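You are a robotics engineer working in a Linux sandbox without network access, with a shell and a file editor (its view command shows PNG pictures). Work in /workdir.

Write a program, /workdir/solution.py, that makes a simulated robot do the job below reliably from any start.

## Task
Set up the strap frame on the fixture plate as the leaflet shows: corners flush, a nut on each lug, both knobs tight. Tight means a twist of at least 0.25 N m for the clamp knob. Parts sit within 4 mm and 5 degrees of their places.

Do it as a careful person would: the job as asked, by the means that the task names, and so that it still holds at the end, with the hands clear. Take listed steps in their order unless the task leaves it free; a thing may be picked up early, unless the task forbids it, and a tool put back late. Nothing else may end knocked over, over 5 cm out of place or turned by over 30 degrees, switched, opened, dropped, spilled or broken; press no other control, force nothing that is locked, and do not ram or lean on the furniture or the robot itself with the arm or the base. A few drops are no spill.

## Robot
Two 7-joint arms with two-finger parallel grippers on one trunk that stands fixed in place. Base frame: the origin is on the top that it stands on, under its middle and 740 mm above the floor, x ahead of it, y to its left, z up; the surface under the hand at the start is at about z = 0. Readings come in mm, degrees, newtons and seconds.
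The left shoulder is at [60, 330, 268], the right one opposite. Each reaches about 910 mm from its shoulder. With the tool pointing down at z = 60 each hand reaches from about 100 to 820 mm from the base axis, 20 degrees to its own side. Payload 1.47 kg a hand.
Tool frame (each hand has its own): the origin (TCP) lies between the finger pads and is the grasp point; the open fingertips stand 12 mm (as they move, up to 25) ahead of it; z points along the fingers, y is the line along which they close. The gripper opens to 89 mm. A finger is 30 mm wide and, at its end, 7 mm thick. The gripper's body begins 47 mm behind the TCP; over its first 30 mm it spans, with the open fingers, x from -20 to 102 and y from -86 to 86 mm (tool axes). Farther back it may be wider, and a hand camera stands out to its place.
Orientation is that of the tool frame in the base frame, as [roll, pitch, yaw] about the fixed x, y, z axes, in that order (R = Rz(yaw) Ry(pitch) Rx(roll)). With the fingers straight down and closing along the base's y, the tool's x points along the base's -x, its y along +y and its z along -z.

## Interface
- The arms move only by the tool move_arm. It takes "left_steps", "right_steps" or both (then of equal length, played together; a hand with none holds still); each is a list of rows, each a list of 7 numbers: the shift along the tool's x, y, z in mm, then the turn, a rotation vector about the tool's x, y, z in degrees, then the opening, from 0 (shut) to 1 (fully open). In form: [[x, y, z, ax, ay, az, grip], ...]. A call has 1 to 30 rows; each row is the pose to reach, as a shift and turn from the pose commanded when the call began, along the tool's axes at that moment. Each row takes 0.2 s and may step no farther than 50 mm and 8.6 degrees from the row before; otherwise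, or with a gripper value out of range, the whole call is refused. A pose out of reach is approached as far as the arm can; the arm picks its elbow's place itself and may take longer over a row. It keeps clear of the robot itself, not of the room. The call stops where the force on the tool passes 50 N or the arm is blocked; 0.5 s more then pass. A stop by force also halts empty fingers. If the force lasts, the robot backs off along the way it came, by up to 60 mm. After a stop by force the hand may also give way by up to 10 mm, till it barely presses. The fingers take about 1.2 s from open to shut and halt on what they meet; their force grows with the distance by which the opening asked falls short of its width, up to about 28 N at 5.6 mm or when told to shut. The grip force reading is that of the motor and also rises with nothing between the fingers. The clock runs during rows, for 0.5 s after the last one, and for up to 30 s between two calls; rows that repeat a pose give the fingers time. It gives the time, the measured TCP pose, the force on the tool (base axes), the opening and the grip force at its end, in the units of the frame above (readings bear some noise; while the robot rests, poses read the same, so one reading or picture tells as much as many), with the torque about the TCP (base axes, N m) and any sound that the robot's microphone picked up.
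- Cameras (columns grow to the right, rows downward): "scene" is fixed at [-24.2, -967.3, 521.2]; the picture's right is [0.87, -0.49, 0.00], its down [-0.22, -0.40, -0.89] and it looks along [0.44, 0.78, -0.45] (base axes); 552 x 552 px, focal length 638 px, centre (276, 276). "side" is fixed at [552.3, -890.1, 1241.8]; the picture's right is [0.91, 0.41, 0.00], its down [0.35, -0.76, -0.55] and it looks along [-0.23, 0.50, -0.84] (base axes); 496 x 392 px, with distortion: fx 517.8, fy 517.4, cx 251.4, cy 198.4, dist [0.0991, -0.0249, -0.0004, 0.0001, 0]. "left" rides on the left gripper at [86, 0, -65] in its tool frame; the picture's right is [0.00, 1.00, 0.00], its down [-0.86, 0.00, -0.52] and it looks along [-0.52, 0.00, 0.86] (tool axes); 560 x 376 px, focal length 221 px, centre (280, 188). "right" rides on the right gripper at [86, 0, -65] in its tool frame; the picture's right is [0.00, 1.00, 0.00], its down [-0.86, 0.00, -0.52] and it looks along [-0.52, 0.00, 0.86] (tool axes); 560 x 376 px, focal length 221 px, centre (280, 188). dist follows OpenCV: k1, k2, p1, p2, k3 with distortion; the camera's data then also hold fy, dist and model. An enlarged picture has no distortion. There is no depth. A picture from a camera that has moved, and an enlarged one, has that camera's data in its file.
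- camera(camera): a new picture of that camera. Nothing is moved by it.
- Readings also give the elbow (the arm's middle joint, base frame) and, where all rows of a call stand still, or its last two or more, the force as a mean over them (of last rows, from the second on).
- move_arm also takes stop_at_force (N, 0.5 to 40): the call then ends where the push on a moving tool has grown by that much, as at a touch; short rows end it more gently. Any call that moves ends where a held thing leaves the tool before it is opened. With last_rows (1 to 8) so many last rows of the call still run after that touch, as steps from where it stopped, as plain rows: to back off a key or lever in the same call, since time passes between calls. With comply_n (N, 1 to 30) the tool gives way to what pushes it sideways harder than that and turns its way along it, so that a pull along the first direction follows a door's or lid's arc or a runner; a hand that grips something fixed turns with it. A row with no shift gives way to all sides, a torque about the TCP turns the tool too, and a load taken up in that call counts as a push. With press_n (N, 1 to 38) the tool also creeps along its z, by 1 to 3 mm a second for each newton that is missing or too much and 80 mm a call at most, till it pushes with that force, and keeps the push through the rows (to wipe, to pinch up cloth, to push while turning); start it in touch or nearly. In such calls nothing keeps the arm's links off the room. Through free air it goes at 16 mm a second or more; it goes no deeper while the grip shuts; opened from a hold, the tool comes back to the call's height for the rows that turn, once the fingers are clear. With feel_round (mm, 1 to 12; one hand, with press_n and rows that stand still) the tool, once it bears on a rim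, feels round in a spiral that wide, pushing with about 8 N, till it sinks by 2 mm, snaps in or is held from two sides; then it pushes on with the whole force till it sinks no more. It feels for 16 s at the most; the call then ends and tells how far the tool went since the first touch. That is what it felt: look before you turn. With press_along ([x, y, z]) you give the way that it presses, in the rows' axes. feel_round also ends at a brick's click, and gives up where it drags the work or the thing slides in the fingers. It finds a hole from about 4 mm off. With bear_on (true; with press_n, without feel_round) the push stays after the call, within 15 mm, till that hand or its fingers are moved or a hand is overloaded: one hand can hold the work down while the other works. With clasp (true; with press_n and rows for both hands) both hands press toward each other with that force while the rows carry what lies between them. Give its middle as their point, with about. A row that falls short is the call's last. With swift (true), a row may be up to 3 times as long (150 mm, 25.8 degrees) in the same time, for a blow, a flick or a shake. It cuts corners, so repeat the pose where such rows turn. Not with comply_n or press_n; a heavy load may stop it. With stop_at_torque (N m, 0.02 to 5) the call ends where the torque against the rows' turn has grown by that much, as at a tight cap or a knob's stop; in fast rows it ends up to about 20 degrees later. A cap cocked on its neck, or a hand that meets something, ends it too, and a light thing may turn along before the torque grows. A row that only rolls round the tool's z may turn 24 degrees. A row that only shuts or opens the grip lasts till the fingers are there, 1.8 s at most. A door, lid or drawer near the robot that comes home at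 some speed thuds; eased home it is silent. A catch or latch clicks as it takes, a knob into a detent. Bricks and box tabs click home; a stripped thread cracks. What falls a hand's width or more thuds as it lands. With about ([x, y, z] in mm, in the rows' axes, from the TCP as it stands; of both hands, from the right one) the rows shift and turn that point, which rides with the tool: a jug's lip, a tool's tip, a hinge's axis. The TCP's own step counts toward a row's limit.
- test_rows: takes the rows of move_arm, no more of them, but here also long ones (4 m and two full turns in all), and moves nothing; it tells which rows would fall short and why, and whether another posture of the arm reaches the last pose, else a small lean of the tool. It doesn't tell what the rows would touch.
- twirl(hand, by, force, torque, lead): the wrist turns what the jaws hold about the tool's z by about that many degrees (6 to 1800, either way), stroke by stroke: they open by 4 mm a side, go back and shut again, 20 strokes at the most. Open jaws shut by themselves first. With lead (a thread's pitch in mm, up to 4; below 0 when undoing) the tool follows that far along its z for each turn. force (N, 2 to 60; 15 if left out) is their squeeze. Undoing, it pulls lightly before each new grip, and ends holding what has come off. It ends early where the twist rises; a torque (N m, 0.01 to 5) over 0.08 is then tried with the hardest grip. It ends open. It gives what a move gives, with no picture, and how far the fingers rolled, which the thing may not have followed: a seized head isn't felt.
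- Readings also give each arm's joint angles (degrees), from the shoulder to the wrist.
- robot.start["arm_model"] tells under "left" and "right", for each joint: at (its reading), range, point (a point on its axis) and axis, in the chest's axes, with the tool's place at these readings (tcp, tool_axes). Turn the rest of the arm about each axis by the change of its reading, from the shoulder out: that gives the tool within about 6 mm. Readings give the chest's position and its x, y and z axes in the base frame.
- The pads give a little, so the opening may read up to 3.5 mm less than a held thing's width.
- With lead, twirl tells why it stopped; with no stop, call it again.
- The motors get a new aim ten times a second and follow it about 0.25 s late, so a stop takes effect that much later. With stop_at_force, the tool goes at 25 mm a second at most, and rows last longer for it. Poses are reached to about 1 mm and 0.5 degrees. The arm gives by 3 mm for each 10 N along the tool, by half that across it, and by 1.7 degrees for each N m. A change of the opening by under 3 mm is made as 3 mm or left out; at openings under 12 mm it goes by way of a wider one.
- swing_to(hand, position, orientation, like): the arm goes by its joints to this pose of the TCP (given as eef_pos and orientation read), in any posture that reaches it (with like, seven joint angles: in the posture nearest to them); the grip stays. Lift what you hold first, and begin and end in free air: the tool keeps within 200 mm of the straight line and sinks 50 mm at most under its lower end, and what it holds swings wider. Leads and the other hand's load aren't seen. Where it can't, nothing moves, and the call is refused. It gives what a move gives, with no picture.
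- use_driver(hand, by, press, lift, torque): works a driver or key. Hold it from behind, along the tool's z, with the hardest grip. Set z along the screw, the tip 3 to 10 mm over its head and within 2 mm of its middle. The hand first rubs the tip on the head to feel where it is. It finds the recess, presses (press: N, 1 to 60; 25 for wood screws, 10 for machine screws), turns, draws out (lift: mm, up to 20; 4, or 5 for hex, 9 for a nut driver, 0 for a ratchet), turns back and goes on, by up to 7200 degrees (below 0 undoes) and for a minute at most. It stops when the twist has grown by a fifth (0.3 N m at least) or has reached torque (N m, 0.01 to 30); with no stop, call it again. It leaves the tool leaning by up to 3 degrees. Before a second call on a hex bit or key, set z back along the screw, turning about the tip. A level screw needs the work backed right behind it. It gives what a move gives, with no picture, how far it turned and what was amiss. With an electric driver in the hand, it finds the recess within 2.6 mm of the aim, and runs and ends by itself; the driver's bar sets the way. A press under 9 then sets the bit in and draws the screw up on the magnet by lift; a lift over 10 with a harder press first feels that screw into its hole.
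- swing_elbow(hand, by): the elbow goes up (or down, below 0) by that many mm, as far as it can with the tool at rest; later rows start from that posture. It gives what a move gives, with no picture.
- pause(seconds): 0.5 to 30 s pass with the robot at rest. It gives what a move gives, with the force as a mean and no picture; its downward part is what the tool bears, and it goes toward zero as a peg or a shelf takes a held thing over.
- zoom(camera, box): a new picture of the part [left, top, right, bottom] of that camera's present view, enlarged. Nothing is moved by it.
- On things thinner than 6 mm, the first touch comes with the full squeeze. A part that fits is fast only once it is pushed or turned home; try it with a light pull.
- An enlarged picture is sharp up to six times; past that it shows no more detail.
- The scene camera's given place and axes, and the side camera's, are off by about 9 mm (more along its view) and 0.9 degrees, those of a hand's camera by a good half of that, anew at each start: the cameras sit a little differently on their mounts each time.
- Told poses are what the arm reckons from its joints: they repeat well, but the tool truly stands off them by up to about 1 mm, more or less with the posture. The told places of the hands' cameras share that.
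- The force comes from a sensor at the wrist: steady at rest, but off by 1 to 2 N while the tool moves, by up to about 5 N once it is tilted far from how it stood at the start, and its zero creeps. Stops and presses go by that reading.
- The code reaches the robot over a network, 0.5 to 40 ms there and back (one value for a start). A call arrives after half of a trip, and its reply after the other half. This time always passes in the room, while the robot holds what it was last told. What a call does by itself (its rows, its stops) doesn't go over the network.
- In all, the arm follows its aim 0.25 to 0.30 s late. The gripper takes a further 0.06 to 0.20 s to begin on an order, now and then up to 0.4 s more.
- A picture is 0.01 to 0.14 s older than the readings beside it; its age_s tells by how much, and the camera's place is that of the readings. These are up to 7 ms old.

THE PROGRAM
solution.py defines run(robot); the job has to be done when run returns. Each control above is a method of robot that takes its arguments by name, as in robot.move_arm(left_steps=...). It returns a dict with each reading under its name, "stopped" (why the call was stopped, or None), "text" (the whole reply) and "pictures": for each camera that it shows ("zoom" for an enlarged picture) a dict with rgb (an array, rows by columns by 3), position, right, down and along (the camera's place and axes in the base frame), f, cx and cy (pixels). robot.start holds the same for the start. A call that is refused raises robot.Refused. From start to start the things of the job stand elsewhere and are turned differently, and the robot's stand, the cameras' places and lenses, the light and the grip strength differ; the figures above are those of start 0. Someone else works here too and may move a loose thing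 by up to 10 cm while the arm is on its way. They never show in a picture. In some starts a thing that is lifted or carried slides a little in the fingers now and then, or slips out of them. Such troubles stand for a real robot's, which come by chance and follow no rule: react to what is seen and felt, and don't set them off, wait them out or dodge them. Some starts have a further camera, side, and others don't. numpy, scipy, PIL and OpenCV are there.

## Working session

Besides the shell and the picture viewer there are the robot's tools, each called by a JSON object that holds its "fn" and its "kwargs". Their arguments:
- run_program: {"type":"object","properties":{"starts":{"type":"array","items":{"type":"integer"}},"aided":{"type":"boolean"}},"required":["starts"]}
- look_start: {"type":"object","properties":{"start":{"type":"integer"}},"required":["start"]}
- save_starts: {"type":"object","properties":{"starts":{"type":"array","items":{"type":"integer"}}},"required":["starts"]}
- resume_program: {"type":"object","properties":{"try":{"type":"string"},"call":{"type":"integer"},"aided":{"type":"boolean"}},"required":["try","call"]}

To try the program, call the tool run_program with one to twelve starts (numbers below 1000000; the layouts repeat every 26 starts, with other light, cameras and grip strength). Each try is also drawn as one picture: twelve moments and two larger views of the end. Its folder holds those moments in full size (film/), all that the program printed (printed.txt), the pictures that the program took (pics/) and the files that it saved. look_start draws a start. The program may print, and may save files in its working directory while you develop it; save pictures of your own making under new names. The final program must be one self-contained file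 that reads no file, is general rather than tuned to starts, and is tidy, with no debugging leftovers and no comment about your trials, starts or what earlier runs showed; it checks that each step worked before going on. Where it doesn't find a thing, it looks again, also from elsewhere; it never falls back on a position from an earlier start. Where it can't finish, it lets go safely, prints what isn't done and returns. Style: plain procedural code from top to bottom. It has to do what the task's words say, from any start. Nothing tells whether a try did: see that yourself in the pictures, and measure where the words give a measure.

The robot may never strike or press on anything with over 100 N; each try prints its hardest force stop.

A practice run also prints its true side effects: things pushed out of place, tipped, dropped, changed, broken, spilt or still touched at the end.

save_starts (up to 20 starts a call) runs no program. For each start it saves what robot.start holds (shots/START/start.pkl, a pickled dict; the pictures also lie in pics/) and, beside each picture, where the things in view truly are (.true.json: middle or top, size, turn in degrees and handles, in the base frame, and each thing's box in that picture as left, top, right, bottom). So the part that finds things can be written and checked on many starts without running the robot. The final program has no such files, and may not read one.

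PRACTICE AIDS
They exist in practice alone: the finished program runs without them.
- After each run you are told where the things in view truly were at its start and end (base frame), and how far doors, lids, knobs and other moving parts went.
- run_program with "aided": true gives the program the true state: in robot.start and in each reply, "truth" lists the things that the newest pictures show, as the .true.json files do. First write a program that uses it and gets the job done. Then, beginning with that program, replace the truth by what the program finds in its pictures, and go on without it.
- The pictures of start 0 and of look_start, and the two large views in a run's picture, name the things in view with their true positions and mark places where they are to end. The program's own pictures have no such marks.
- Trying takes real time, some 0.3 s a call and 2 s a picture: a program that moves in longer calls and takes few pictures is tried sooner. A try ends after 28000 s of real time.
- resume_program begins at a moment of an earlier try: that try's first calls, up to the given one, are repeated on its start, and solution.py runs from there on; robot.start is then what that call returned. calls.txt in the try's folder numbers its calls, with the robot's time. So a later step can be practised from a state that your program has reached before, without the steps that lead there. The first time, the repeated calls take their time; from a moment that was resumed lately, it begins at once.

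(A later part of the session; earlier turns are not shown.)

View /workdir/m1.png

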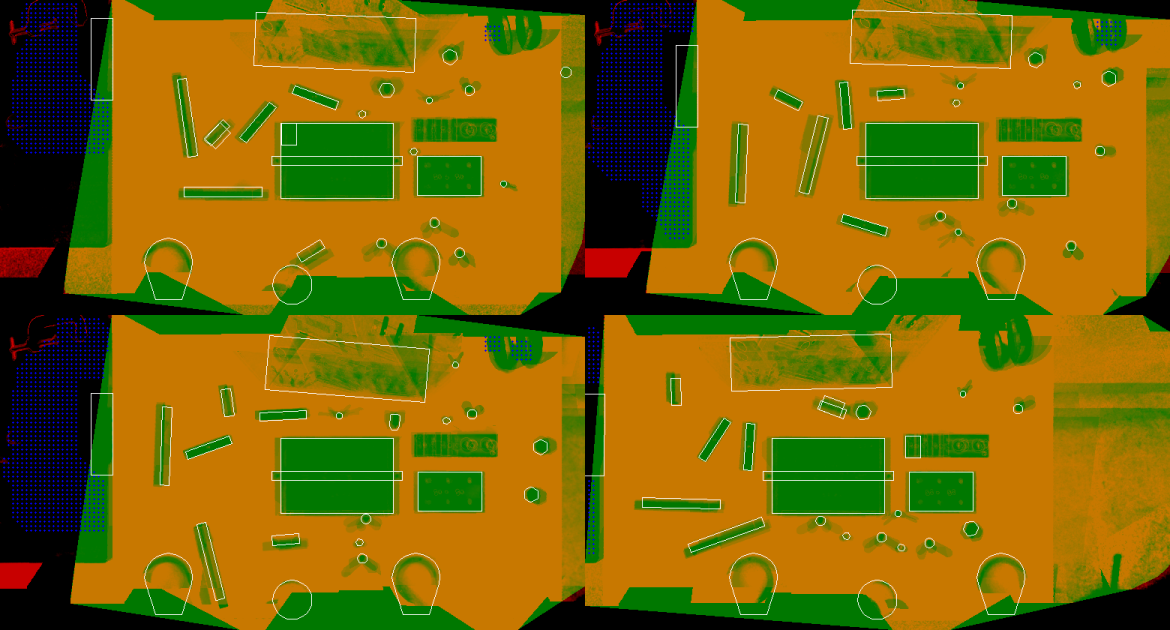

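```bash
cd /workdir; ls; ls dev; wc -l dev/p*.py; cat dev/build.sh; cat dev/p1_shapes.py
```

```text
dev
dev_old3
m1.png
m2.png
montage.py
pics
runs
shots
solution.py
start0
base0.py
build.sh
collect.py
debug.py
ed.py
exp1.py
fits.py
kin0.py
log.sh
p1_shapes.py
p2_vision.py
p3_arm.py
p4_job.py
t_all.py
t_cal.py
t_data.py
t_find.py
t_geo.py
t_hold.py
t_lib.py
t_map.py
t_off.py
t_plan.py
t_reach.py
t_shape.py
t_show.py
vis.py
  236 dev/p1_shapes.py
  405 dev/p2_vision.py
  321 dev/p3_arm.py
  640 dev/p4_job.py
 1602 total
#!/bin/bash
cd /workdir/dev; cat p1_shapes.py p2_vision.py p3_arm.py p4_job.py > ../solution.py
[ "$1" = final ] || cat debug.py >> ../solution.py
python -c "import ast;ast.parse(open('/workdir/solution.py').read())" && wc -l ../solution.py
"""Sets up the strap frame on the fixture plate, in the order of the leaflet.

Lengths are in mm and angles in degrees. A pose is a 4 x 4 matrix. A thing is a dict with its
kind and its pose; a kind's own origin lies under its middle, with z up as it is fitted.
"""
from itertools import combinations
from types import SimpleNamespace

import cv2
import numpy as np
from numpy.linalg import inv, norm
from scipy.optimize import least_squares
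from scipy.spatial import ConvexHull
from scipy.spatial.transform import Rotation

job = SimpleNamespace()


class Trouble(Exception):
    """A step did not work."""


# ---------------------------------------------------------------- poses

def turn(rotvec):
    return Rotation.from_rotvec(rotvec, degrees=True).as_matrix()


def rotvec_of(axes):
    return Rotation.from_matrix(axes).as_rotvec(degrees=True)


def pose(place=(0, 0, 0), axes=np.eye(3)):
    T = np.eye(4)
    T[:3, :3], T[:3, 3] = axes, place
    return T


def flat(x, y, z=0, yaw=0):
    return pose((x, y, z), turn((0, 0, yaw)))


def raised(T, height):
    return flat(0, 0, height) @ T


def apply(T, points):
    return np.asarray(points) @ T[:3, :3].T + T[:3, 3]


def backed(T, distance):
    """A tool's pose moved up, square to the line on which the fingers close."""
    way = (0, 0, 1) - T[2, 1] * T[:3, 1]
    return pose(distance * way / norm(way)) @ T


def apart(A, B):
    """The distance and the angle between two poses."""
    return norm(A[:3, 3] - B[:3, 3]), norm(rotvec_of(A[:3, :3] @ B[:3, :3].T))


def heading(direction):
    return np.degrees(np.arctan2(direction[1], direction[0]))


def lean(T):
    """The angle between a pose's z and the vertical."""
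    return np.degrees(np.arccos(np.clip(T[..., 2, 2], -1, 1)))


def hand_axes(yaw, tilt):
    """Fingers down, the camera on the side opposite to yaw and lifted by tilt."""
    return turn((0, 0, yaw)) @ turn((0, tilt, 0)) @ np.diag((-1.0, 1.0, -1.0))


# ---------------------------------------------------------------- shapes

def box(xs, ys, zs):
    return np.array([(x, y, z) for x in xs for y in ys for z in zs], float)


def lathe(*profile, sides=40, at=(0, 0)):
    angles = np.arange(sides) * 2 * np.pi / sides
    return np.array([(at[0] + r * np.cos(a), at[1] + r * np.sin(a), z) for r, z in profile for a in angles])


def star_grip():
    angles = np.radians([lobe + off for lobe in range(0, 360, 60) for off in (-12, -6, 0, 6, 12)])
    radii = 18.3 + 1.7 * np.cos(6 * angles)
    return np.array([((r - inset) * np.cos(a), (r - inset) * np.sin(a), z)
                     for inset, z in ((0, 14), (0, 24.4), (3.5, 27.5)) for a, r in zip(angles, radii)])


def planes_of(piece):
    return np.unique(ConvexHull(piece).equations.round(5), axis=0)


def skin_of(piece, step):
    """Points spread over the surface of a convex piece."""
    points = []
    for a, b, c in piece[ConvexHull(piece).simplices]:
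        n = int(max(norm(b - a), norm(c - a), norm(c - b)) / step) + 1
        u, v = np.nonzero(np.add.outer(np.arange(n + 1), np.arange(n + 1)) <= n)
        points.append(a + np.outer(u, b - a) / n + np.outer(v, c - a) / n)
    points = np.vstack(points)
    return points[np.unique(np.rint(points / step * 1.5), axis=0, return_index=True)[1]]


def by_y(points):
    return np.asfortranarray(points[points[:, 1].argsort()])


def shape(pieces, rims=(), step=1.5, skin=3.0):
    """A model made of convex pieces, with its edges sampled; a hole's rim is its corners and the way it faces."""
    lines = [(a, b, facing, facing) for rim, facing in rims for a, b in zip(rim, np.roll(rim, 1, axis=0))]
    for piece in pieces:
        hull = ConvexHull(piece)
        for face, neighbours in enumerate(hull.neighbors):
            for corner, other in enumerate(neighbours):
                n1, n2 = hull.equations[face, :3], hull.equations[other, :3]
                if other > face and n1 @ n2 < 0.9999:
                    lines.append((*piece[np.delete(hull.simplices[face], corner)], n1, n2))
    edges = []
    for a, b, n1, n2 in lines:
        n = max(1, round(norm(b - a) / step))
        edges += [(a + (b - a) * (k + 0.5) / n, (b - a) / n, n1, n2) for k in range(n)]
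    point, along, n1, n2 = np.array(edges, float).transpose(1, 0, 2)
    corners, bend = np.vstack(pieces), (n1 * n2).sum(1)
    middle = (corners.min(0) + corners.max(0)) / 2
    return dict(pieces=pieces, hulls=[planes_of(piece) for piece in pieces], corners=corners, middle=middle,
                radius=norm(corners - middle, axis=1).max(), height=corners[:, 2].max(),
                skin=np.vstack([skin_of(piece, skin) for piece in pieces] + [point[bend < 0.82]]),
                point=point, along=along, n1=n1, n2=n2,
                crease=np.where(bend > 0.99999, 1.0, np.where(bend < 0.82, 0.5, 0.0)))


def hole(at, z, radius, facing=1):
    return lathe((radius * 1.008, z), sides=24, at=at), (0, 0, facing)


def drilled(piece, radius, step=1.5):
    return shape([piece], [hole((0, 0), piece[:, 2].max(), radius), hole((0, 0), 0, radius, -1)], step)


def square_tube(length):
    arc = np.radians((0, 30, 60, 90))
    piece = np.array([(x, side * (10 + 2.5 * np.cos(a)), 12.5 + up * (10 + 2.5 * np.sin(a)))
                      for x in (-length / 2, length / 2) for side in (-1, 1) for up in (-1, 1) for a in arc])
    return shape([piece], [(box((end * length / 2,), (-10.5, 10.5), (2, 23))[[0, 1, 3, 2]], (end, 0, 0))
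                           for end in (-1, 1)])


PLATE_TOP, STUD_TOP, PIN_TOP = 18, 50, 34
HOLES = [(x, y) for x in (-75, -25, 25, 75) for y in (-125, -75, -25, 25, 75, 125)]
STUDS = [(0, 50), (0, -50)]
PINS = [(25, 125), (-25, -125)]

SHAPES = {
    'plate': shape([box((-100, 100), (-150, 150), (-PLATE_TOP, 0))], [hole(at, 0, 8) for at in HOLES], 3, 4),
    'plate fittings': shape([lathe((4.9, 0), (4.9, 48.5), (3.4, STUD_TOP), sides=16, at=at) for at in STUDS]
                            + [box((-12, 12), (side * 150, side * 174), (-PLATE_TOP, -8)) for side in (-1, 1)]),
    'rack': shape([box((-52, 52), (-85, 85), (0, 15))],
                  [hole((x, y), 15, 8.4) for x in (-28, 28) for y in (-56, 0, 56)], 3),
    'rail': shape([box((-29, 29), (-109, 109), (0, 4)), box((-9, 9), (-102, 102), (4, 15))], step=3),
    'leaflet': shape([np.vstack([box((0, 4), (-214, 214), (2,)), box((139, 143), (-214, 214), (271,))])], (), 8, 12),
    'column': shape([lathe((64, 0), (64, 12), sides=24), lathe((50, 12), (50, 190), sides=24),
                     lathe((62, 190), (62, 330), sides=24), box((-100, -40), (-35, 35), (0, 70))], (), 20, 8),
    'stand': shape([lathe((52, 0), (52, 135), sides=24), lathe((30, 135), (30, 400), sides=12)], (), 20, 8),
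    'clutter': shape([box((-7, 7), (-7, 7), (-120, 0))], (), 20, 7),
    'stop pin': shape([lathe((5.7, 0), (7.7, 1.8), (7.7, 11)), lathe((11.7, 11), (12.5, 12), (12.5, 39.1), (10.5, 42))]),
    'locating pin': shape([lathe((5.7, 0), (7.85, 2), (7.85, 14.2)), lathe((5.2, 14.2), (5.2, 18), (4, 20)),
                           lathe((4, 18), (4, 42.7), (2, 48))], step=1),
    'long tube': square_tube(208),
    'short tube': square_tube(72),
    'lug': drilled(box((-29, 29), (-20, 20), (0, 6)), 5.7),
    'nut': drilled(lathe((9.82, 0), (9.82, 9), sides=6), 4.2, 1),
    'bar': drilled(box((-62, 62), (-11, 11), (0, 10)), 5.6, 2),
    'washer': drilled(lathe((14, 0), (14, 4.6)), 5.3, 1),
    'knob': shape([star_grip(), lathe((9.4, 0), (9.4, 14))]),
}


def lying(kind, rotvec, period, level, slack=0):
    """A way to lie on a level top. After the period's turn it looks the same, at the level's height it is
    looked for, and let go within the slack's angle of it, it falls into it."""
    axes, model = turn(rotvec), SHAPES[kind]
    place = -axes @ model['middle']
    place[2] = -(model['corners'] @ axes[2]).min()
    return SimpleNamespace(pose=pose(place, axes), period=period, level=level, slack=slack)


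COLOURS = {'rack': 'wood', 'rail': 'any', 'bar': 'blue', 'knob': 'red', 'stop pin': 'black', 'locating pin': 'brass'}

# For each kind, in the order in which they are looked for: the ways that it can lie, the fitted way first.
WAYS = {kind: [lying(kind, *way) for way in ways] for kind, *ways in (
    ('rack', ((0, 0, 0), 180, 14)),
    ('rail', ((0, 0, 0), 180, 3)),
    ('bar', ((0, 0, 0), 180, 9, 56), ((90, 0, 0), 180, 20)),
    ('knob', ((0, 0, 0), 60, 23, 12), ((-55, 0, 0), 360, 17, 28), ((90, 0, 0), 360, 19), ((180, 0, 0), 60, 12, 20)),
    ('long tube', ((0, 0, 0), 180, 22, 30)),
    ('stop pin', ((0, 0, 0), 1, 36, 5), ((0, 90, 0), 360, 13, 25), ((180, 0, 0), 1, 27, 12)),
    ('locating pin', ((0, 0, 0), 1, 11, 8), ((0, 99.7, 0), 360, 6, 40)),
    ('lug', ((0, 0, 0), 180, 5, 60)),
    ('short tube', ((0, 0, 0), 180, 22, 30), ((0, 90, 0), 90, 68)),
    ('washer', ((0, 0, 0), 1, 4, 60)),
    ('nut', ((0, 0, 0), 60, 8, 56), ((90, 0, 0), 180, 9)))}

# The leaflet's steps: the kind and its place on the plate.
PLAN = ([('stop pin', flat(x, y, -12)) for x in (75, -75) for y in (75, -75)]
        + [('locating pin', flat(x, y, -14)) for x, y in PINS]
        + [('long tube', flat(x, 0, 0, 90)) for x in (50, -50)]
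        + [('short tube', flat(0, y)) for y in (91.2, -91.2)]
        + [('lug', flat(x, y)) for x, y in PINS]
        + [('nut', flat(x, y, 6)) for x, y in PINS]
        + [('bar', flat(x, y, 25)) for x, y in STUDS]
        + [('washer', flat(x, y, 35)) for x, y in STUDS]
        + [('knob', flat(x, y, 40)) for x, y in STUDS])


def finger_reach(width):
    """How far the fingertips stand ahead of the TCP; they swing on an arc."""
    return np.sqrt(52.6 ** 2 - ((width - 20) / 2) ** 2) - 27.3


def finger_boxes(inner, outer):
    """Both fingers as (low, high) corners in the tool's frame, for all openings from inner to outer."""
    tip, back = finger_reach(np.clip(20, inner, outer)), min(finger_reach(inner), finger_reach(outer))
    sections = ((15, 7, back - 19, tip), (15, 13.5, back - 42, back - 19), (13, 24, back - 54, back - 42),
                (13, 43, -75, back - 54))
    return [np.sort([(-half, side * inner / 2, low), (half, side * (outer / 2 + thick), high)], axis=0)
            for half, thick, low, high in sections for side in (-1, 1)]


BODY_BOXES = [np.array(corners, float) for corners in (
    ((-25, -50, -75), (25, 50, -47)), ((-54, -50, -150), (40, 50, -72)), ((20, -24, -115), (103, 24, -47)),
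    ((-46, -46, -290), (46, 46, -150)))]
```

```bash
cd /workdir; cat dev/p2_vision.py
```

```text
# ---------------------------------------------------------------- fitting shapes to pictures

def make_view(picture, hand, tool_pose, width):
    """A picture with its camera's pose, as told and as calibrated, and the fingers that are in the way."""
    axes = Rotation.from_matrix(np.array([picture['right'], picture['down'], picture['along']]).T).as_matrix()
    told = pose(picture['position'], axes)
    fingers = [apply(tool_pose, box(*(corners + ((-1,), (1,))).T)) for corners in finger_boxes(width, width)]
    return dict(rgb=picture['rgb'], told=told, eye=told @ job.camera_fix[hand], hand=hand, f=picture['f'],
                centre=np.array((picture['cx'], picture['cy'])), size=np.array(picture['rgb'].shape[1::-1]),
                fingers=fingers, finger_hulls=[planes_of(piece) for piece in fingers], cache={})


def pixels(view, points):
    local = apply(inv(view['eye']), points)
    return view['centre'] + view['f'] * local[..., :2] / np.maximum(local[..., 2:], 1)


def hidden(points, eye, hulls):
    """Which points lie behind or inside one of the convex hulls, seen from the eye."""
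    out = np.zeros(len(points), bool)
    for planes in hulls:
        rate = (eye - points) @ planes[:, :3].T + 1e-9
        crossing = -(points @ planes[:, :3].T + planes[:, 3] + 0.15) / rate
        enter = np.where(rate < 0, crossing, -np.inf).max(1)
        leave = np.where(rate > 0, crossing, np.inf).min(1)
        out |= (enter < leave) & (leave > 0) & (enter < 1)
    return out


def in_sight(view, points, others):
    """Which points the view shows, past the fingers and the other things."""
    uv, eye = pixels(view, points), view['eye'][:3, 3]
    seen = ((uv > 4) & (uv < view['size'] - 4)).all(1) & ~hidden(points, eye, view['finger_hulls'])
    rays = (points - eye) / norm(points - eye, axis=1)[:, None]
    for other in others:
        model, back = SHAPES[other['kind']], inv(other['pose'])
        near = seen & (norm(np.cross(rays, middle_of(other) - eye), axis=1) < model['radius'])
        if near.any():
            seen[near] = ~hidden(apply(back, points[near]), apply(back, eye), model['hulls'])
    return seen


def middle_of(thing):
    return apply(thing['pose'], SHAPES[thing['kind']]['middle'])


def outline(view, model, T, others):
    """The edge points that the view should show: places, pixels, normals in the picture and weights."""
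    eye = apply(inv(T), view['eye'][:3, 3])
    front1, front2 = (((eye - model['point']) * model[side]).sum(1) > 0 for side in ('n1', 'n2'))
    weight = np.where(front1 != front2, 1.0, model['crease'] * front1)
    keep = np.flatnonzero(weight)
    keep = keep[::len(keep) // 600 + 1]
    keep = keep[~hidden(model['point'][keep], eye, model['hulls'])]
    keep = keep[in_sight(view, apply(T, model['point'][keep]), others)]
    points = apply(T, model['point'][keep])
    uv = pixels(view, points)
    tangent = (pixels(view, points + 0.01 * model['along'][keep] @ T[:3, :3].T) - uv) * 100
    length = norm(tangent, axis=1) + 1e-6
    return points, uv, tangent[:, ::-1] * (-1, 1) / length[:, None], weight[keep] * length


def edge_strength(view, uv, normal, step, reach):
    """The contrast across each edge point, at so many steps to either side of it."""
    level = int(np.clip(np.log2(step) + 0.5, 0, 3))
    if 'pyramid' not in view['cache']:
        pyramid = view['cache']['pyramid'] = [cv2.GaussianBlur(view['rgb'].astype(np.float32), (0, 0), 0.7)]
        for _ in range(3):
            pyramid.append(cv2.pyrDown(pyramid[-1]))
    line = uv[:, None] - 0.5 + normal[:, None] * np.arange(-reach - 1, reach + 2)[:, None] * step
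    slide = normal[:, None, ::-1] * (1.2 * step, -1.2 * step)
    colour = sum(cv2.remap(view['cache']['pyramid'][level], np.float32((line + k * slide) / 2 ** level), None,
                           cv2.INTER_LINEAR, borderMode=cv2.BORDER_REPLICATE) for k in (-1, 0, 1)) / 3
    slope = colour[:, 2:] - colour[:, :-2]
    return np.sqrt(slope.mean(2) ** 2 + 3 * slope.var(2)) / (colour.mean((1, 2))[:, None] + 25)


def edge_readings(views, model, T, basis, others, scale, reach):
    """For all edge points: how they shift with the pose, the contrast round them and their weight."""
    shifts, strengths, weights = [np.zeros((0, 6))], [np.zeros((0, 2 * reach + 1))], [np.zeros(0)]
    for view in views:
        points, uv, normal, weight = outline(view, model, T, others)
        if len(points) >= 8:
            arm = points - apply(T, model['middle'])
            motion = basis[:3].T[:, None] + np.cross(np.radians(basis[3:].T)[:, None], arm)
            shift = ((pixels(view, points + 0.001 * motion) - uv) * normal).sum(2).T * 1000
            step = max(1.0, np.percentile(norm(shift, axis=1), 90) * scale / 7)
            shifts.append(shift / step)
            strengths.append(edge_strength(view, uv, normal, step, reach))
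            weights.append(weight / max(2 * step, weight.mean()))
    return np.vstack(shifts), np.vstack(strengths), np.concatenate(weights)


TRIALS = np.vstack([np.zeros(6), np.random.default_rng(0).uniform(-1, 1, (1200, 6))])


def fit(views, kind, T, spread, others=(), axes=np.eye(3), rounds=4):
    """Moves a pose, by about its spread along and round the axes, till the shape's edges lie on the
    pictures' edges. Gives the pose and the share of the outline that was found."""
    model, spread = SHAPES[kind], np.array(spread, float)
    basis, free = np.kron(np.eye(2), axes) * spread, spread > 0
    moved, share = np.zeros(6), 0.0
    for scale in [0.5 ** k for k in range(rounds)] + [0, 0, 0]:
        reach = 10 if scale else 4
        shift, strength, weight = edge_readings(views, model, T, basis, others, scale, reach)
        rows = np.arange(len(shift))
        if not len(rows):
            return T, 0.0
        if scale:
            response = strength / (strength + 0.12) * weight[:, None] / weight.sum()
            response[:, [0, -1]] = np.median(response, axis=1)[:, None]
            trials = TRIALS * scale * free
            at = np.clip(np.rint(trials @ shift.T).astype(int) + reach, 0, 2 * reach)
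            change = trials[(response[rows, at].sum(1) - 0.01 * ((trials + moved) ** 2).sum(1)).argmax()]
        else:
            inner = strength[:, 1:-1]
            peaks = inner * (inner >= strength[:, :-2]) * (inner >= strength[:, 2:])
            best = (peaks * np.exp(-np.arange(1 - reach, reach) ** 2 / 8)).argmax(1)
            before, top, after = (strength[rows, best + k] for k in range(3))
            offset = best + 1 - reach + np.clip((after - before) / (2 * (2 * top - before - after) + 1e-6), -0.5, 0.5)
            trust = weight * peaks[rows, best] ** 2 / (top ** 2 + 0.06 ** 2)
            change = np.zeros(6)
            for _ in range(5):
                w = trust / (1 + (offset - shift @ change) ** 2) ** 2
                change = np.linalg.solve(shift.T @ (shift * w[:, None]) + 4 * np.eye(6),
                                         shift.T @ (w * offset) - 4 * moved)
            share = (trust / (1 + ((offset - shift @ change) / 1.5) ** 4)).sum() / weight.sum()
        moved += change
        twist, middle = basis @ change, apply(T, model['middle'])
        T = pose(middle + twist[:3], turn(twist[3:])) @ pose(-middle) @ T
    return T, share


def calibrate(views, plate):
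    """Finds how one hand's camera sits on its mount, from its views of the plate. Gives the plate's pose."""
    marks, sightings = np.array([(x, y, 0) for x, y in HOLES], float), []
    for view in views:
        seen = in_sight(view, apply(plate, marks), ())
        if seen.sum() >= 10:
            T, _ = fit([view], 'plate', plate, (20, 20, 18, 0, 0, 2))
            T, share = fit([view], 'plate', T, (3, 3, 3, 1.2, 1.2, 1.2), rounds=2)
            if share > 0.55:
                sightings.append((view, marks[seen], pixels(view, apply(T, marks[seen]))))
    if len(sightings) < 3:
        raise Trouble('the plate shows in too few pictures')

    def misses(values):
        fix, T = pose(values[:3], turn(values[3:6])), flat(*values[6:])
        return np.concatenate([((pixels(dict(view, eye=view['told'] @ fix), apply(T, points)) - seen_at).ravel()
                                * 200 / view['f']) for view, points, seen_at in sightings]
                              + [values[:3] / 8, values[3:6], [3 * (values[8] - PLATE_TOP)]])

    best = least_squares(misses, [0] * 6 + [*plate[:3, 3], heading(plate[:, 0])], loss='soft_l1', f_scale=0.5).x
    for view in views:
        job.camera_fix[view['hand']] = pose(best[:3], turn(best[3:6]))
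        view['eye'] = view['told'] @ job.camera_fix[view['hand']]
    return flat(*best[6:])


# ---------------------------------------------------------------- finding things by colour

CELL = 2.0
BENCH = ((-80, 760), (-780, 780))


def ramp(value, low, high):
    return np.clip((value - low) / (high - low), 0, 1)


def tints(view):
    """Per pixel: log brightness, log of red over green and log of blue over green."""
    red, green, blue = np.log(cv2.GaussianBlur(view['rgb'].astype(np.float32), (0, 0), 1.0) + 6).transpose(2, 0, 1)
    return np.dstack([(red + green + blue) / 3, red - green, blue - green])


def finger_mask(view):
    mask = np.zeros(view['rgb'].shape[:2], np.uint8)
    for piece in view['fingers']:
        cv2.fillConvexPoly(mask, cv2.convexHull(pixels(view, piece).astype(np.int32)), 1)
    return cv2.dilate(mask, np.ones((9, 9), np.uint8)) > 0


def learn_table_tint(view):
    """The bench top's tint in this hand's camera: the commonest one among the brighter pixels."""
    values = tints(view)[~finger_mask(view)][::7]
    values = values[values[:, 0] > np.percentile(values[:, 0], 50)]
    tint = np.median(values, axis=0)
    for _ in range(5):
        tint = np.median(values[norm(values[:, 1:] - tint[1:], axis=1) < 0.08], axis=0)
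    job.table_tint[view['hand']] = tint


def colour_map(view, colour):
    """Per pixel, from 0 to 100, how well it matches a colour; -1 where the fingers are."""
    if 'table' not in view['cache']:
        light, red, blue = (tints(view) - job.table_tint[view['hand']]).transpose(2, 0, 1)
        cool = blue - red
        table = ramp(np.abs(cool), 0.2, 0.1) * ramp(light, -1.2, -0.9)
        maps = dict(table=table, any=1 - table,
                    red=ramp(red, 0.4, 0.6),
                    blue=ramp(cool, 0.55, 0.8),
                    wood=ramp(cool, -0.14, -0.24) * ramp(red, 0.6, 0.45),
                    brass=ramp(blue + 0.8 * red, -0.2, -0.4) * ramp(red, 0.02, 0.1),
                    black=ramp(light - 0.4 * ramp(cool, 0.1, 0.2), -0.8, -1.15) * ramp(np.hypot(red, blue), 0.55, 0.4),
                    steel=ramp(cool, 0.08, 0.18) * ramp(cool, 0.7, 0.5) * ramp(light, -1.4, -1.1))
        fingers = finger_mask(view)
        view['cache'].update({name: np.int8(np.where(fingers, -1, 100 * m)) for name, m in maps.items()})
    return view['cache'][colour]


def colour_at(view, colour, points):
    """From 0 to 1, how well points match a colour; NaN where they are not in the picture."""
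    uv = np.float32(pixels(view, points) - 0.5)
    match = cv2.remap(colour_map(view, colour), uv.reshape(len(uv), -1, 2), None, cv2.INTER_NEAREST, borderValue=-1)
    return np.where(match < 0, np.nan, np.float32(match) / 100).reshape(points.shape[:-1])


def from_above(views, colour, xs, ys, z):
    """For each view, how well the cells of a level plane match a colour."""
    grid = np.stack(np.broadcast_arrays(xs[:, None], ys, z), axis=2)
    return np.array([colour_at(view, colour, grid) for view in views])


def mean_seen(values):
    return np.nansum(values, axis=0) / np.maximum(np.isfinite(values).sum(0), 1)


def depth_in(thing, points):
    """How deep points lie in a thing; below 0, they are at least that far outside."""
    local = apply(inv(thing['pose']), points)
    return np.max([-(local @ planes[:, :3].T + planes[:, 3]).max(-1) for planes in SHAPES[thing['kind']]['hulls']], 0)


def skin_points(thing):
    return apply(thing['pose'], SHAPES[thing['kind']]['skin'])


def near(thing, others, margin):
    reach = SHAPES[thing['kind']]['radius'] + margin
    return [other for other in others if other is not thing
            and norm(middle_of(other) - middle_of(thing)) < reach + SHAPES[other['kind']]['radius']]


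def overlaps(thing, others):
    return any((depth_in(other, skin_points(thing)) > -0.5).mean() > 0.5
               or (depth_in(other, skin_points(thing)) > 3).mean() > 0.05 for other in near(thing, others, 0))


def relief(things, xs, ys):
    """The height of the things over each cell."""
    heights = np.zeros((len(xs), len(ys)), np.float32)
    pieces = [apply(thing['pose'], piece) for thing in things for piece in SHAPES[thing['kind']]['pieces']]
    for piece in sorted(pieces, key=lambda piece: piece[:, 2].max()):
        cells = np.rint((piece[:, 1::-1] - (ys[0], xs[0])) / (xs[1] - xs[0])).astype(np.int32)
        cv2.fillConvexPoly(heights, cv2.convexHull(cells), float(piece[:, 2].max()))
    return heights


def footprint(kind, T, z):
    """Two filters: the mean over this cut through the shape, and over a ring round it."""
    ticks = CELL * np.arange(-(SHAPES[kind]['radius'] // CELL + 5), SHAPES[kind]['radius'] // CELL + 6)
    inside = depth_in(dict(kind=kind, pose=T), np.stack(np.broadcast_arrays(ticks[:, None], ticks, z), axis=2)) > 0
    ring = (cv2.dilate(inside.astype(np.uint8), np.ones((7, 7), np.uint8)) > 0) & ~inside
    return inside / inside.sum(), ring / ring.sum()


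def filtered(cells, kernel):
    return cv2.filter2D(cells.astype(np.float32), -1, kernel.astype(np.float32), borderType=cv2.BORDER_CONSTANT)


def bench_top(views, xs, ys):
    """The cells of the bench: all within the outline of the largest patch of its colour."""
    bare = np.uint8(mean_seen(from_above(views, 'table', xs, ys, 0)) > 0.5)
    patches, _ = cv2.findContours(cv2.morphologyEx(bare, cv2.MORPH_OPEN, np.ones((5, 5))), cv2.RETR_EXTERNAL,
                                  cv2.CHAIN_APPROX_SIMPLE)
    return cv2.fillConvexPoly(0 * bare, cv2.convexHull(max(patches, key=cv2.contourArea)), 1) > 0


def proposals(views, kind, way, region, others, count):
    """The poses, on the bench or on other things, at which a kind's colour shows in its form."""
    rest, period, level, colour = way.pose, way.period, way.level, COLOURS.get(kind, 'steel')
    xs, ys = (np.arange(low, high, CELL) for low, high in region)
    yaws = np.arange(0, period, min(20, 300 / SHAPES[kind]['radius']))
    filters = [footprint(kind, flat(0, 0, 0, yaw) @ rest, level) for yaw in yaws]
    heights, poses = relief(others, xs, ys), []
    allowed = job.bench[np.ix_(*(np.clip((ticks - low) // CELL, 0, (high - low) // CELL - 1).astype(int)
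                                 for ticks, (low, high) in zip((xs, ys), BENCH)))]
    open_bench = cv2.dilate(heights, np.ones((11, 11), np.uint8)) == 0
    for support, low, high in ((0, 0, 8), (16, 8, 30), (45, 30, 60)):
        seen = mean_seen(from_above(views, colour, xs, ys, support + level)) * (heights < support + level + 2)
        busy = np.maximum(seen, open_bench * mean_seen(from_above(views, 'any', xs, ys, support + level)))
        scores = np.array([np.float16(filtered(seen, inside) - 0.9 * filtered(busy, ring)) for inside, ring in filters])
        best = np.float32(scores.max(0)) * (heights >= low) * (heights < high) * allowed
        for _ in range(count):
            i, j = np.unravel_index(best.argmax(), best.shape)
            if best[i, j] < 0.2:
                break
            poses.append(flat(xs[i], ys[j], heights[i, j], yaws[scores[:, i, j].argmax()]) @ rest)
            cv2.circle(best, (int(j), int(i)), 9, 0, -1)
    return poses


def colour_share(views, thing, others):
    """How much of a thing's surface shows its colour."""
    colour, skin = COLOURS.get(thing['kind'], 'steel'), skin_points(thing)
    skin = skin[::len(skin) // 300 + 1]
    values = [colour_at(view, colour, skin)[in_sight(view, skin, others)] for view in views]
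    return float(mean_seen(np.concatenate(values)))


def best_views(views, thing, others, count=4):
    """The views that show a thing largest and most nearly whole."""
    skin = skin_points(thing)
    skin = skin[::len(skin) // 40 + 1]
    worth = np.array([in_sight(view, skin, others).mean() ** 2 * view['f']
                      / norm(view['eye'][:3, 3] - middle_of(thing)) for view in views])
    return [views[k] for k in np.argsort(-worth)[:count] if worth[k] > 0.1 * worth.max()]


def examine(views, kind, T, others):
    """Fits a kind near a pose, lying level or leaning on something, and tells how sure that is."""
    thing = dict(kind=kind, pose=T, sure=0.0)
    views = best_views(views, thing, others)
    if not views:
        return thing
    thing['pose'], share = fit(views, kind, T, (6, 6, 0, 0, 0, min(25, 500 / SHAPES[kind]['radius'])), others)
    if len(views) > 1 and 0.25 < share < 0.8:
        sway = min(22, 500 / SHAPES[kind]['radius'])
        leaning, better = fit(views, kind, thing['pose'], (4, 4, 6, sway, sway, sway / 2), others, rounds=5)
        lowest = apply(leaning, SHAPES[kind]['corners'])[:, 2].min()
        propped = any(depth_in(other, skin_points(dict(kind=kind, pose=leaning))).max() > -2.5
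                      for other in near(thing, others, 10))
        if better > share + (0.1 if propped else 0.25) and lowest > -2:
            thing['pose'], share = leaning, better - 0.07
    thing['sure'] = share * ramp(colour_share(views, thing, others), 0.1, 0.5)
    return thing


def find(views, kind, count, others, region):
    """Up to so many things of a kind, the surest first; an unusual way or place to lie counts against them."""
    candidates, found = [], []
    for k, way in enumerate(WAYS[kind]):
        for T in proposals(views, kind, way, region, others, count + 3):
            thing = examine(views, kind, T, others)
            thing['sure'] -= 0.07 * (k > 0) + 0.07 * ((T @ inv(way.pose))[2, 3] > 16)
            candidates.append(thing)
        found = []
        for thing in sorted(candidates, key=lambda thing: -thing['sure']):
            if thing['sure'] > 0.3 and len(found) < count and not overlaps(thing, others + found):
                found.append(thing)
        if sum(thing['sure'] > 0.65 for thing in found) == count:
            break
    return found


def spot_plate(view):
    """The plate's rough pose: a blue-grey slab with the yellow stripe along its front. None if it is not seen."""
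    xs, ys = (np.arange(low, high, CELL) for low, high in BENCH)
    slab = np.nan_to_num(from_above([view], 'any', xs, ys, PLATE_TOP)[0], nan=0.5)
    yellow, brown = (np.nan_to_num(from_above([view], colour, xs, ys, PLATE_TOP)[0]) for colour in ('brass', 'wood'))
    slab, yellow = slab * (1 - brown), cv2.dilate(yellow, np.ones((5, 5), np.uint8))
    candidates = []
    for yaw in range(0, 360, 4):
        inside, ring = footprint('plate', flat(0, 0, 0, yaw), -1)
        score = filtered(slab, inside - 0.8 * ring)
        for x, y in apply(flat(0, 0, 0, yaw), [(-95, y, 0) for y in range(-135, 136, 30)])[:, :2] / CELL:
            score += 0.05 * np.roll(yellow, (-round(x), -round(y)), (0, 1))
        i, j = np.unravel_index(score.argmax(), score.shape)
        candidates.append((score.max(), xs[i], ys[j], yaw))
    _, x, y, yaw = max(candidates)
    T, _ = fit([view], 'plate', flat(x, y, PLATE_TOP, yaw), (12, 12, 18, 0, 0, 4))
    tipped, share = fit([view], 'plate', T, (3, 3, 3, 1.2, 1.2, 1.2), rounds=2)
    return flat(*tipped[:2, 3], PLATE_TOP, heading(tipped[:, 0])) if share > 0.45 else None


def find_leaflet(views, plate, others):
    """The leaflet's easel, looked for all over the space behind the plate."""
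    fits = []
    for x in range(160, 380, 45):
        for y in range(-150, 151, 60):
            T = plate @ flat(x, y, -PLATE_TOP)
            fits.append(fit(best_views(views, dict(kind='leaflet', pose=T), ()), 'leaflet', T,
                            (30, 40, 0, 0, 0, 10), others, rounds=5))
    T, share = max(fits, key=lambda found: found[1])
    return [dict(kind='leaflet', pose=T)] if share > 0.45 else []


def find_clutter(views, known):
    """Posts that fill whatever else stands near the parts: space where no view sees through to the bare top."""
    xs, ys = (np.arange(low, high, 12.0) for low, high in BENCH)
    parts = [thing for thing in known if thing['kind'] in WAYS]
    solid = cv2.dilate(relief(parts, xs, ys), np.ones((27, 27), np.uint8)) > 0
    solid &= cv2.dilate(relief(known, xs, ys), np.ones((3, 3), np.uint8)) == 0
    tops = np.zeros(solid.shape)
    for z in range(15, 120, 15):
        bare = from_above(views, 'table', xs, ys, z)
        grid = np.stack(np.broadcast_arrays(xs[:, None], ys, z), axis=2)
        for view, cells in zip(views, bare):
            cells[~in_sight(view, grid.reshape(-1, 3), known).reshape(solid.shape)] = np.nan
        solid &= np.isfinite(bare).any(0) & (np.nan_to_num(bare).max(0) < 0.5)
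        solid = cv2.morphologyEx(solid.astype(np.uint8), cv2.MORPH_OPEN, np.ones((4, 4), np.uint8)) > 0
        tops[solid] = z + 10
    return [dict(kind='clutter', pose=flat(xs[i], ys[j], tops[i, j])) for i, j in np.argwhere(tops)]
```

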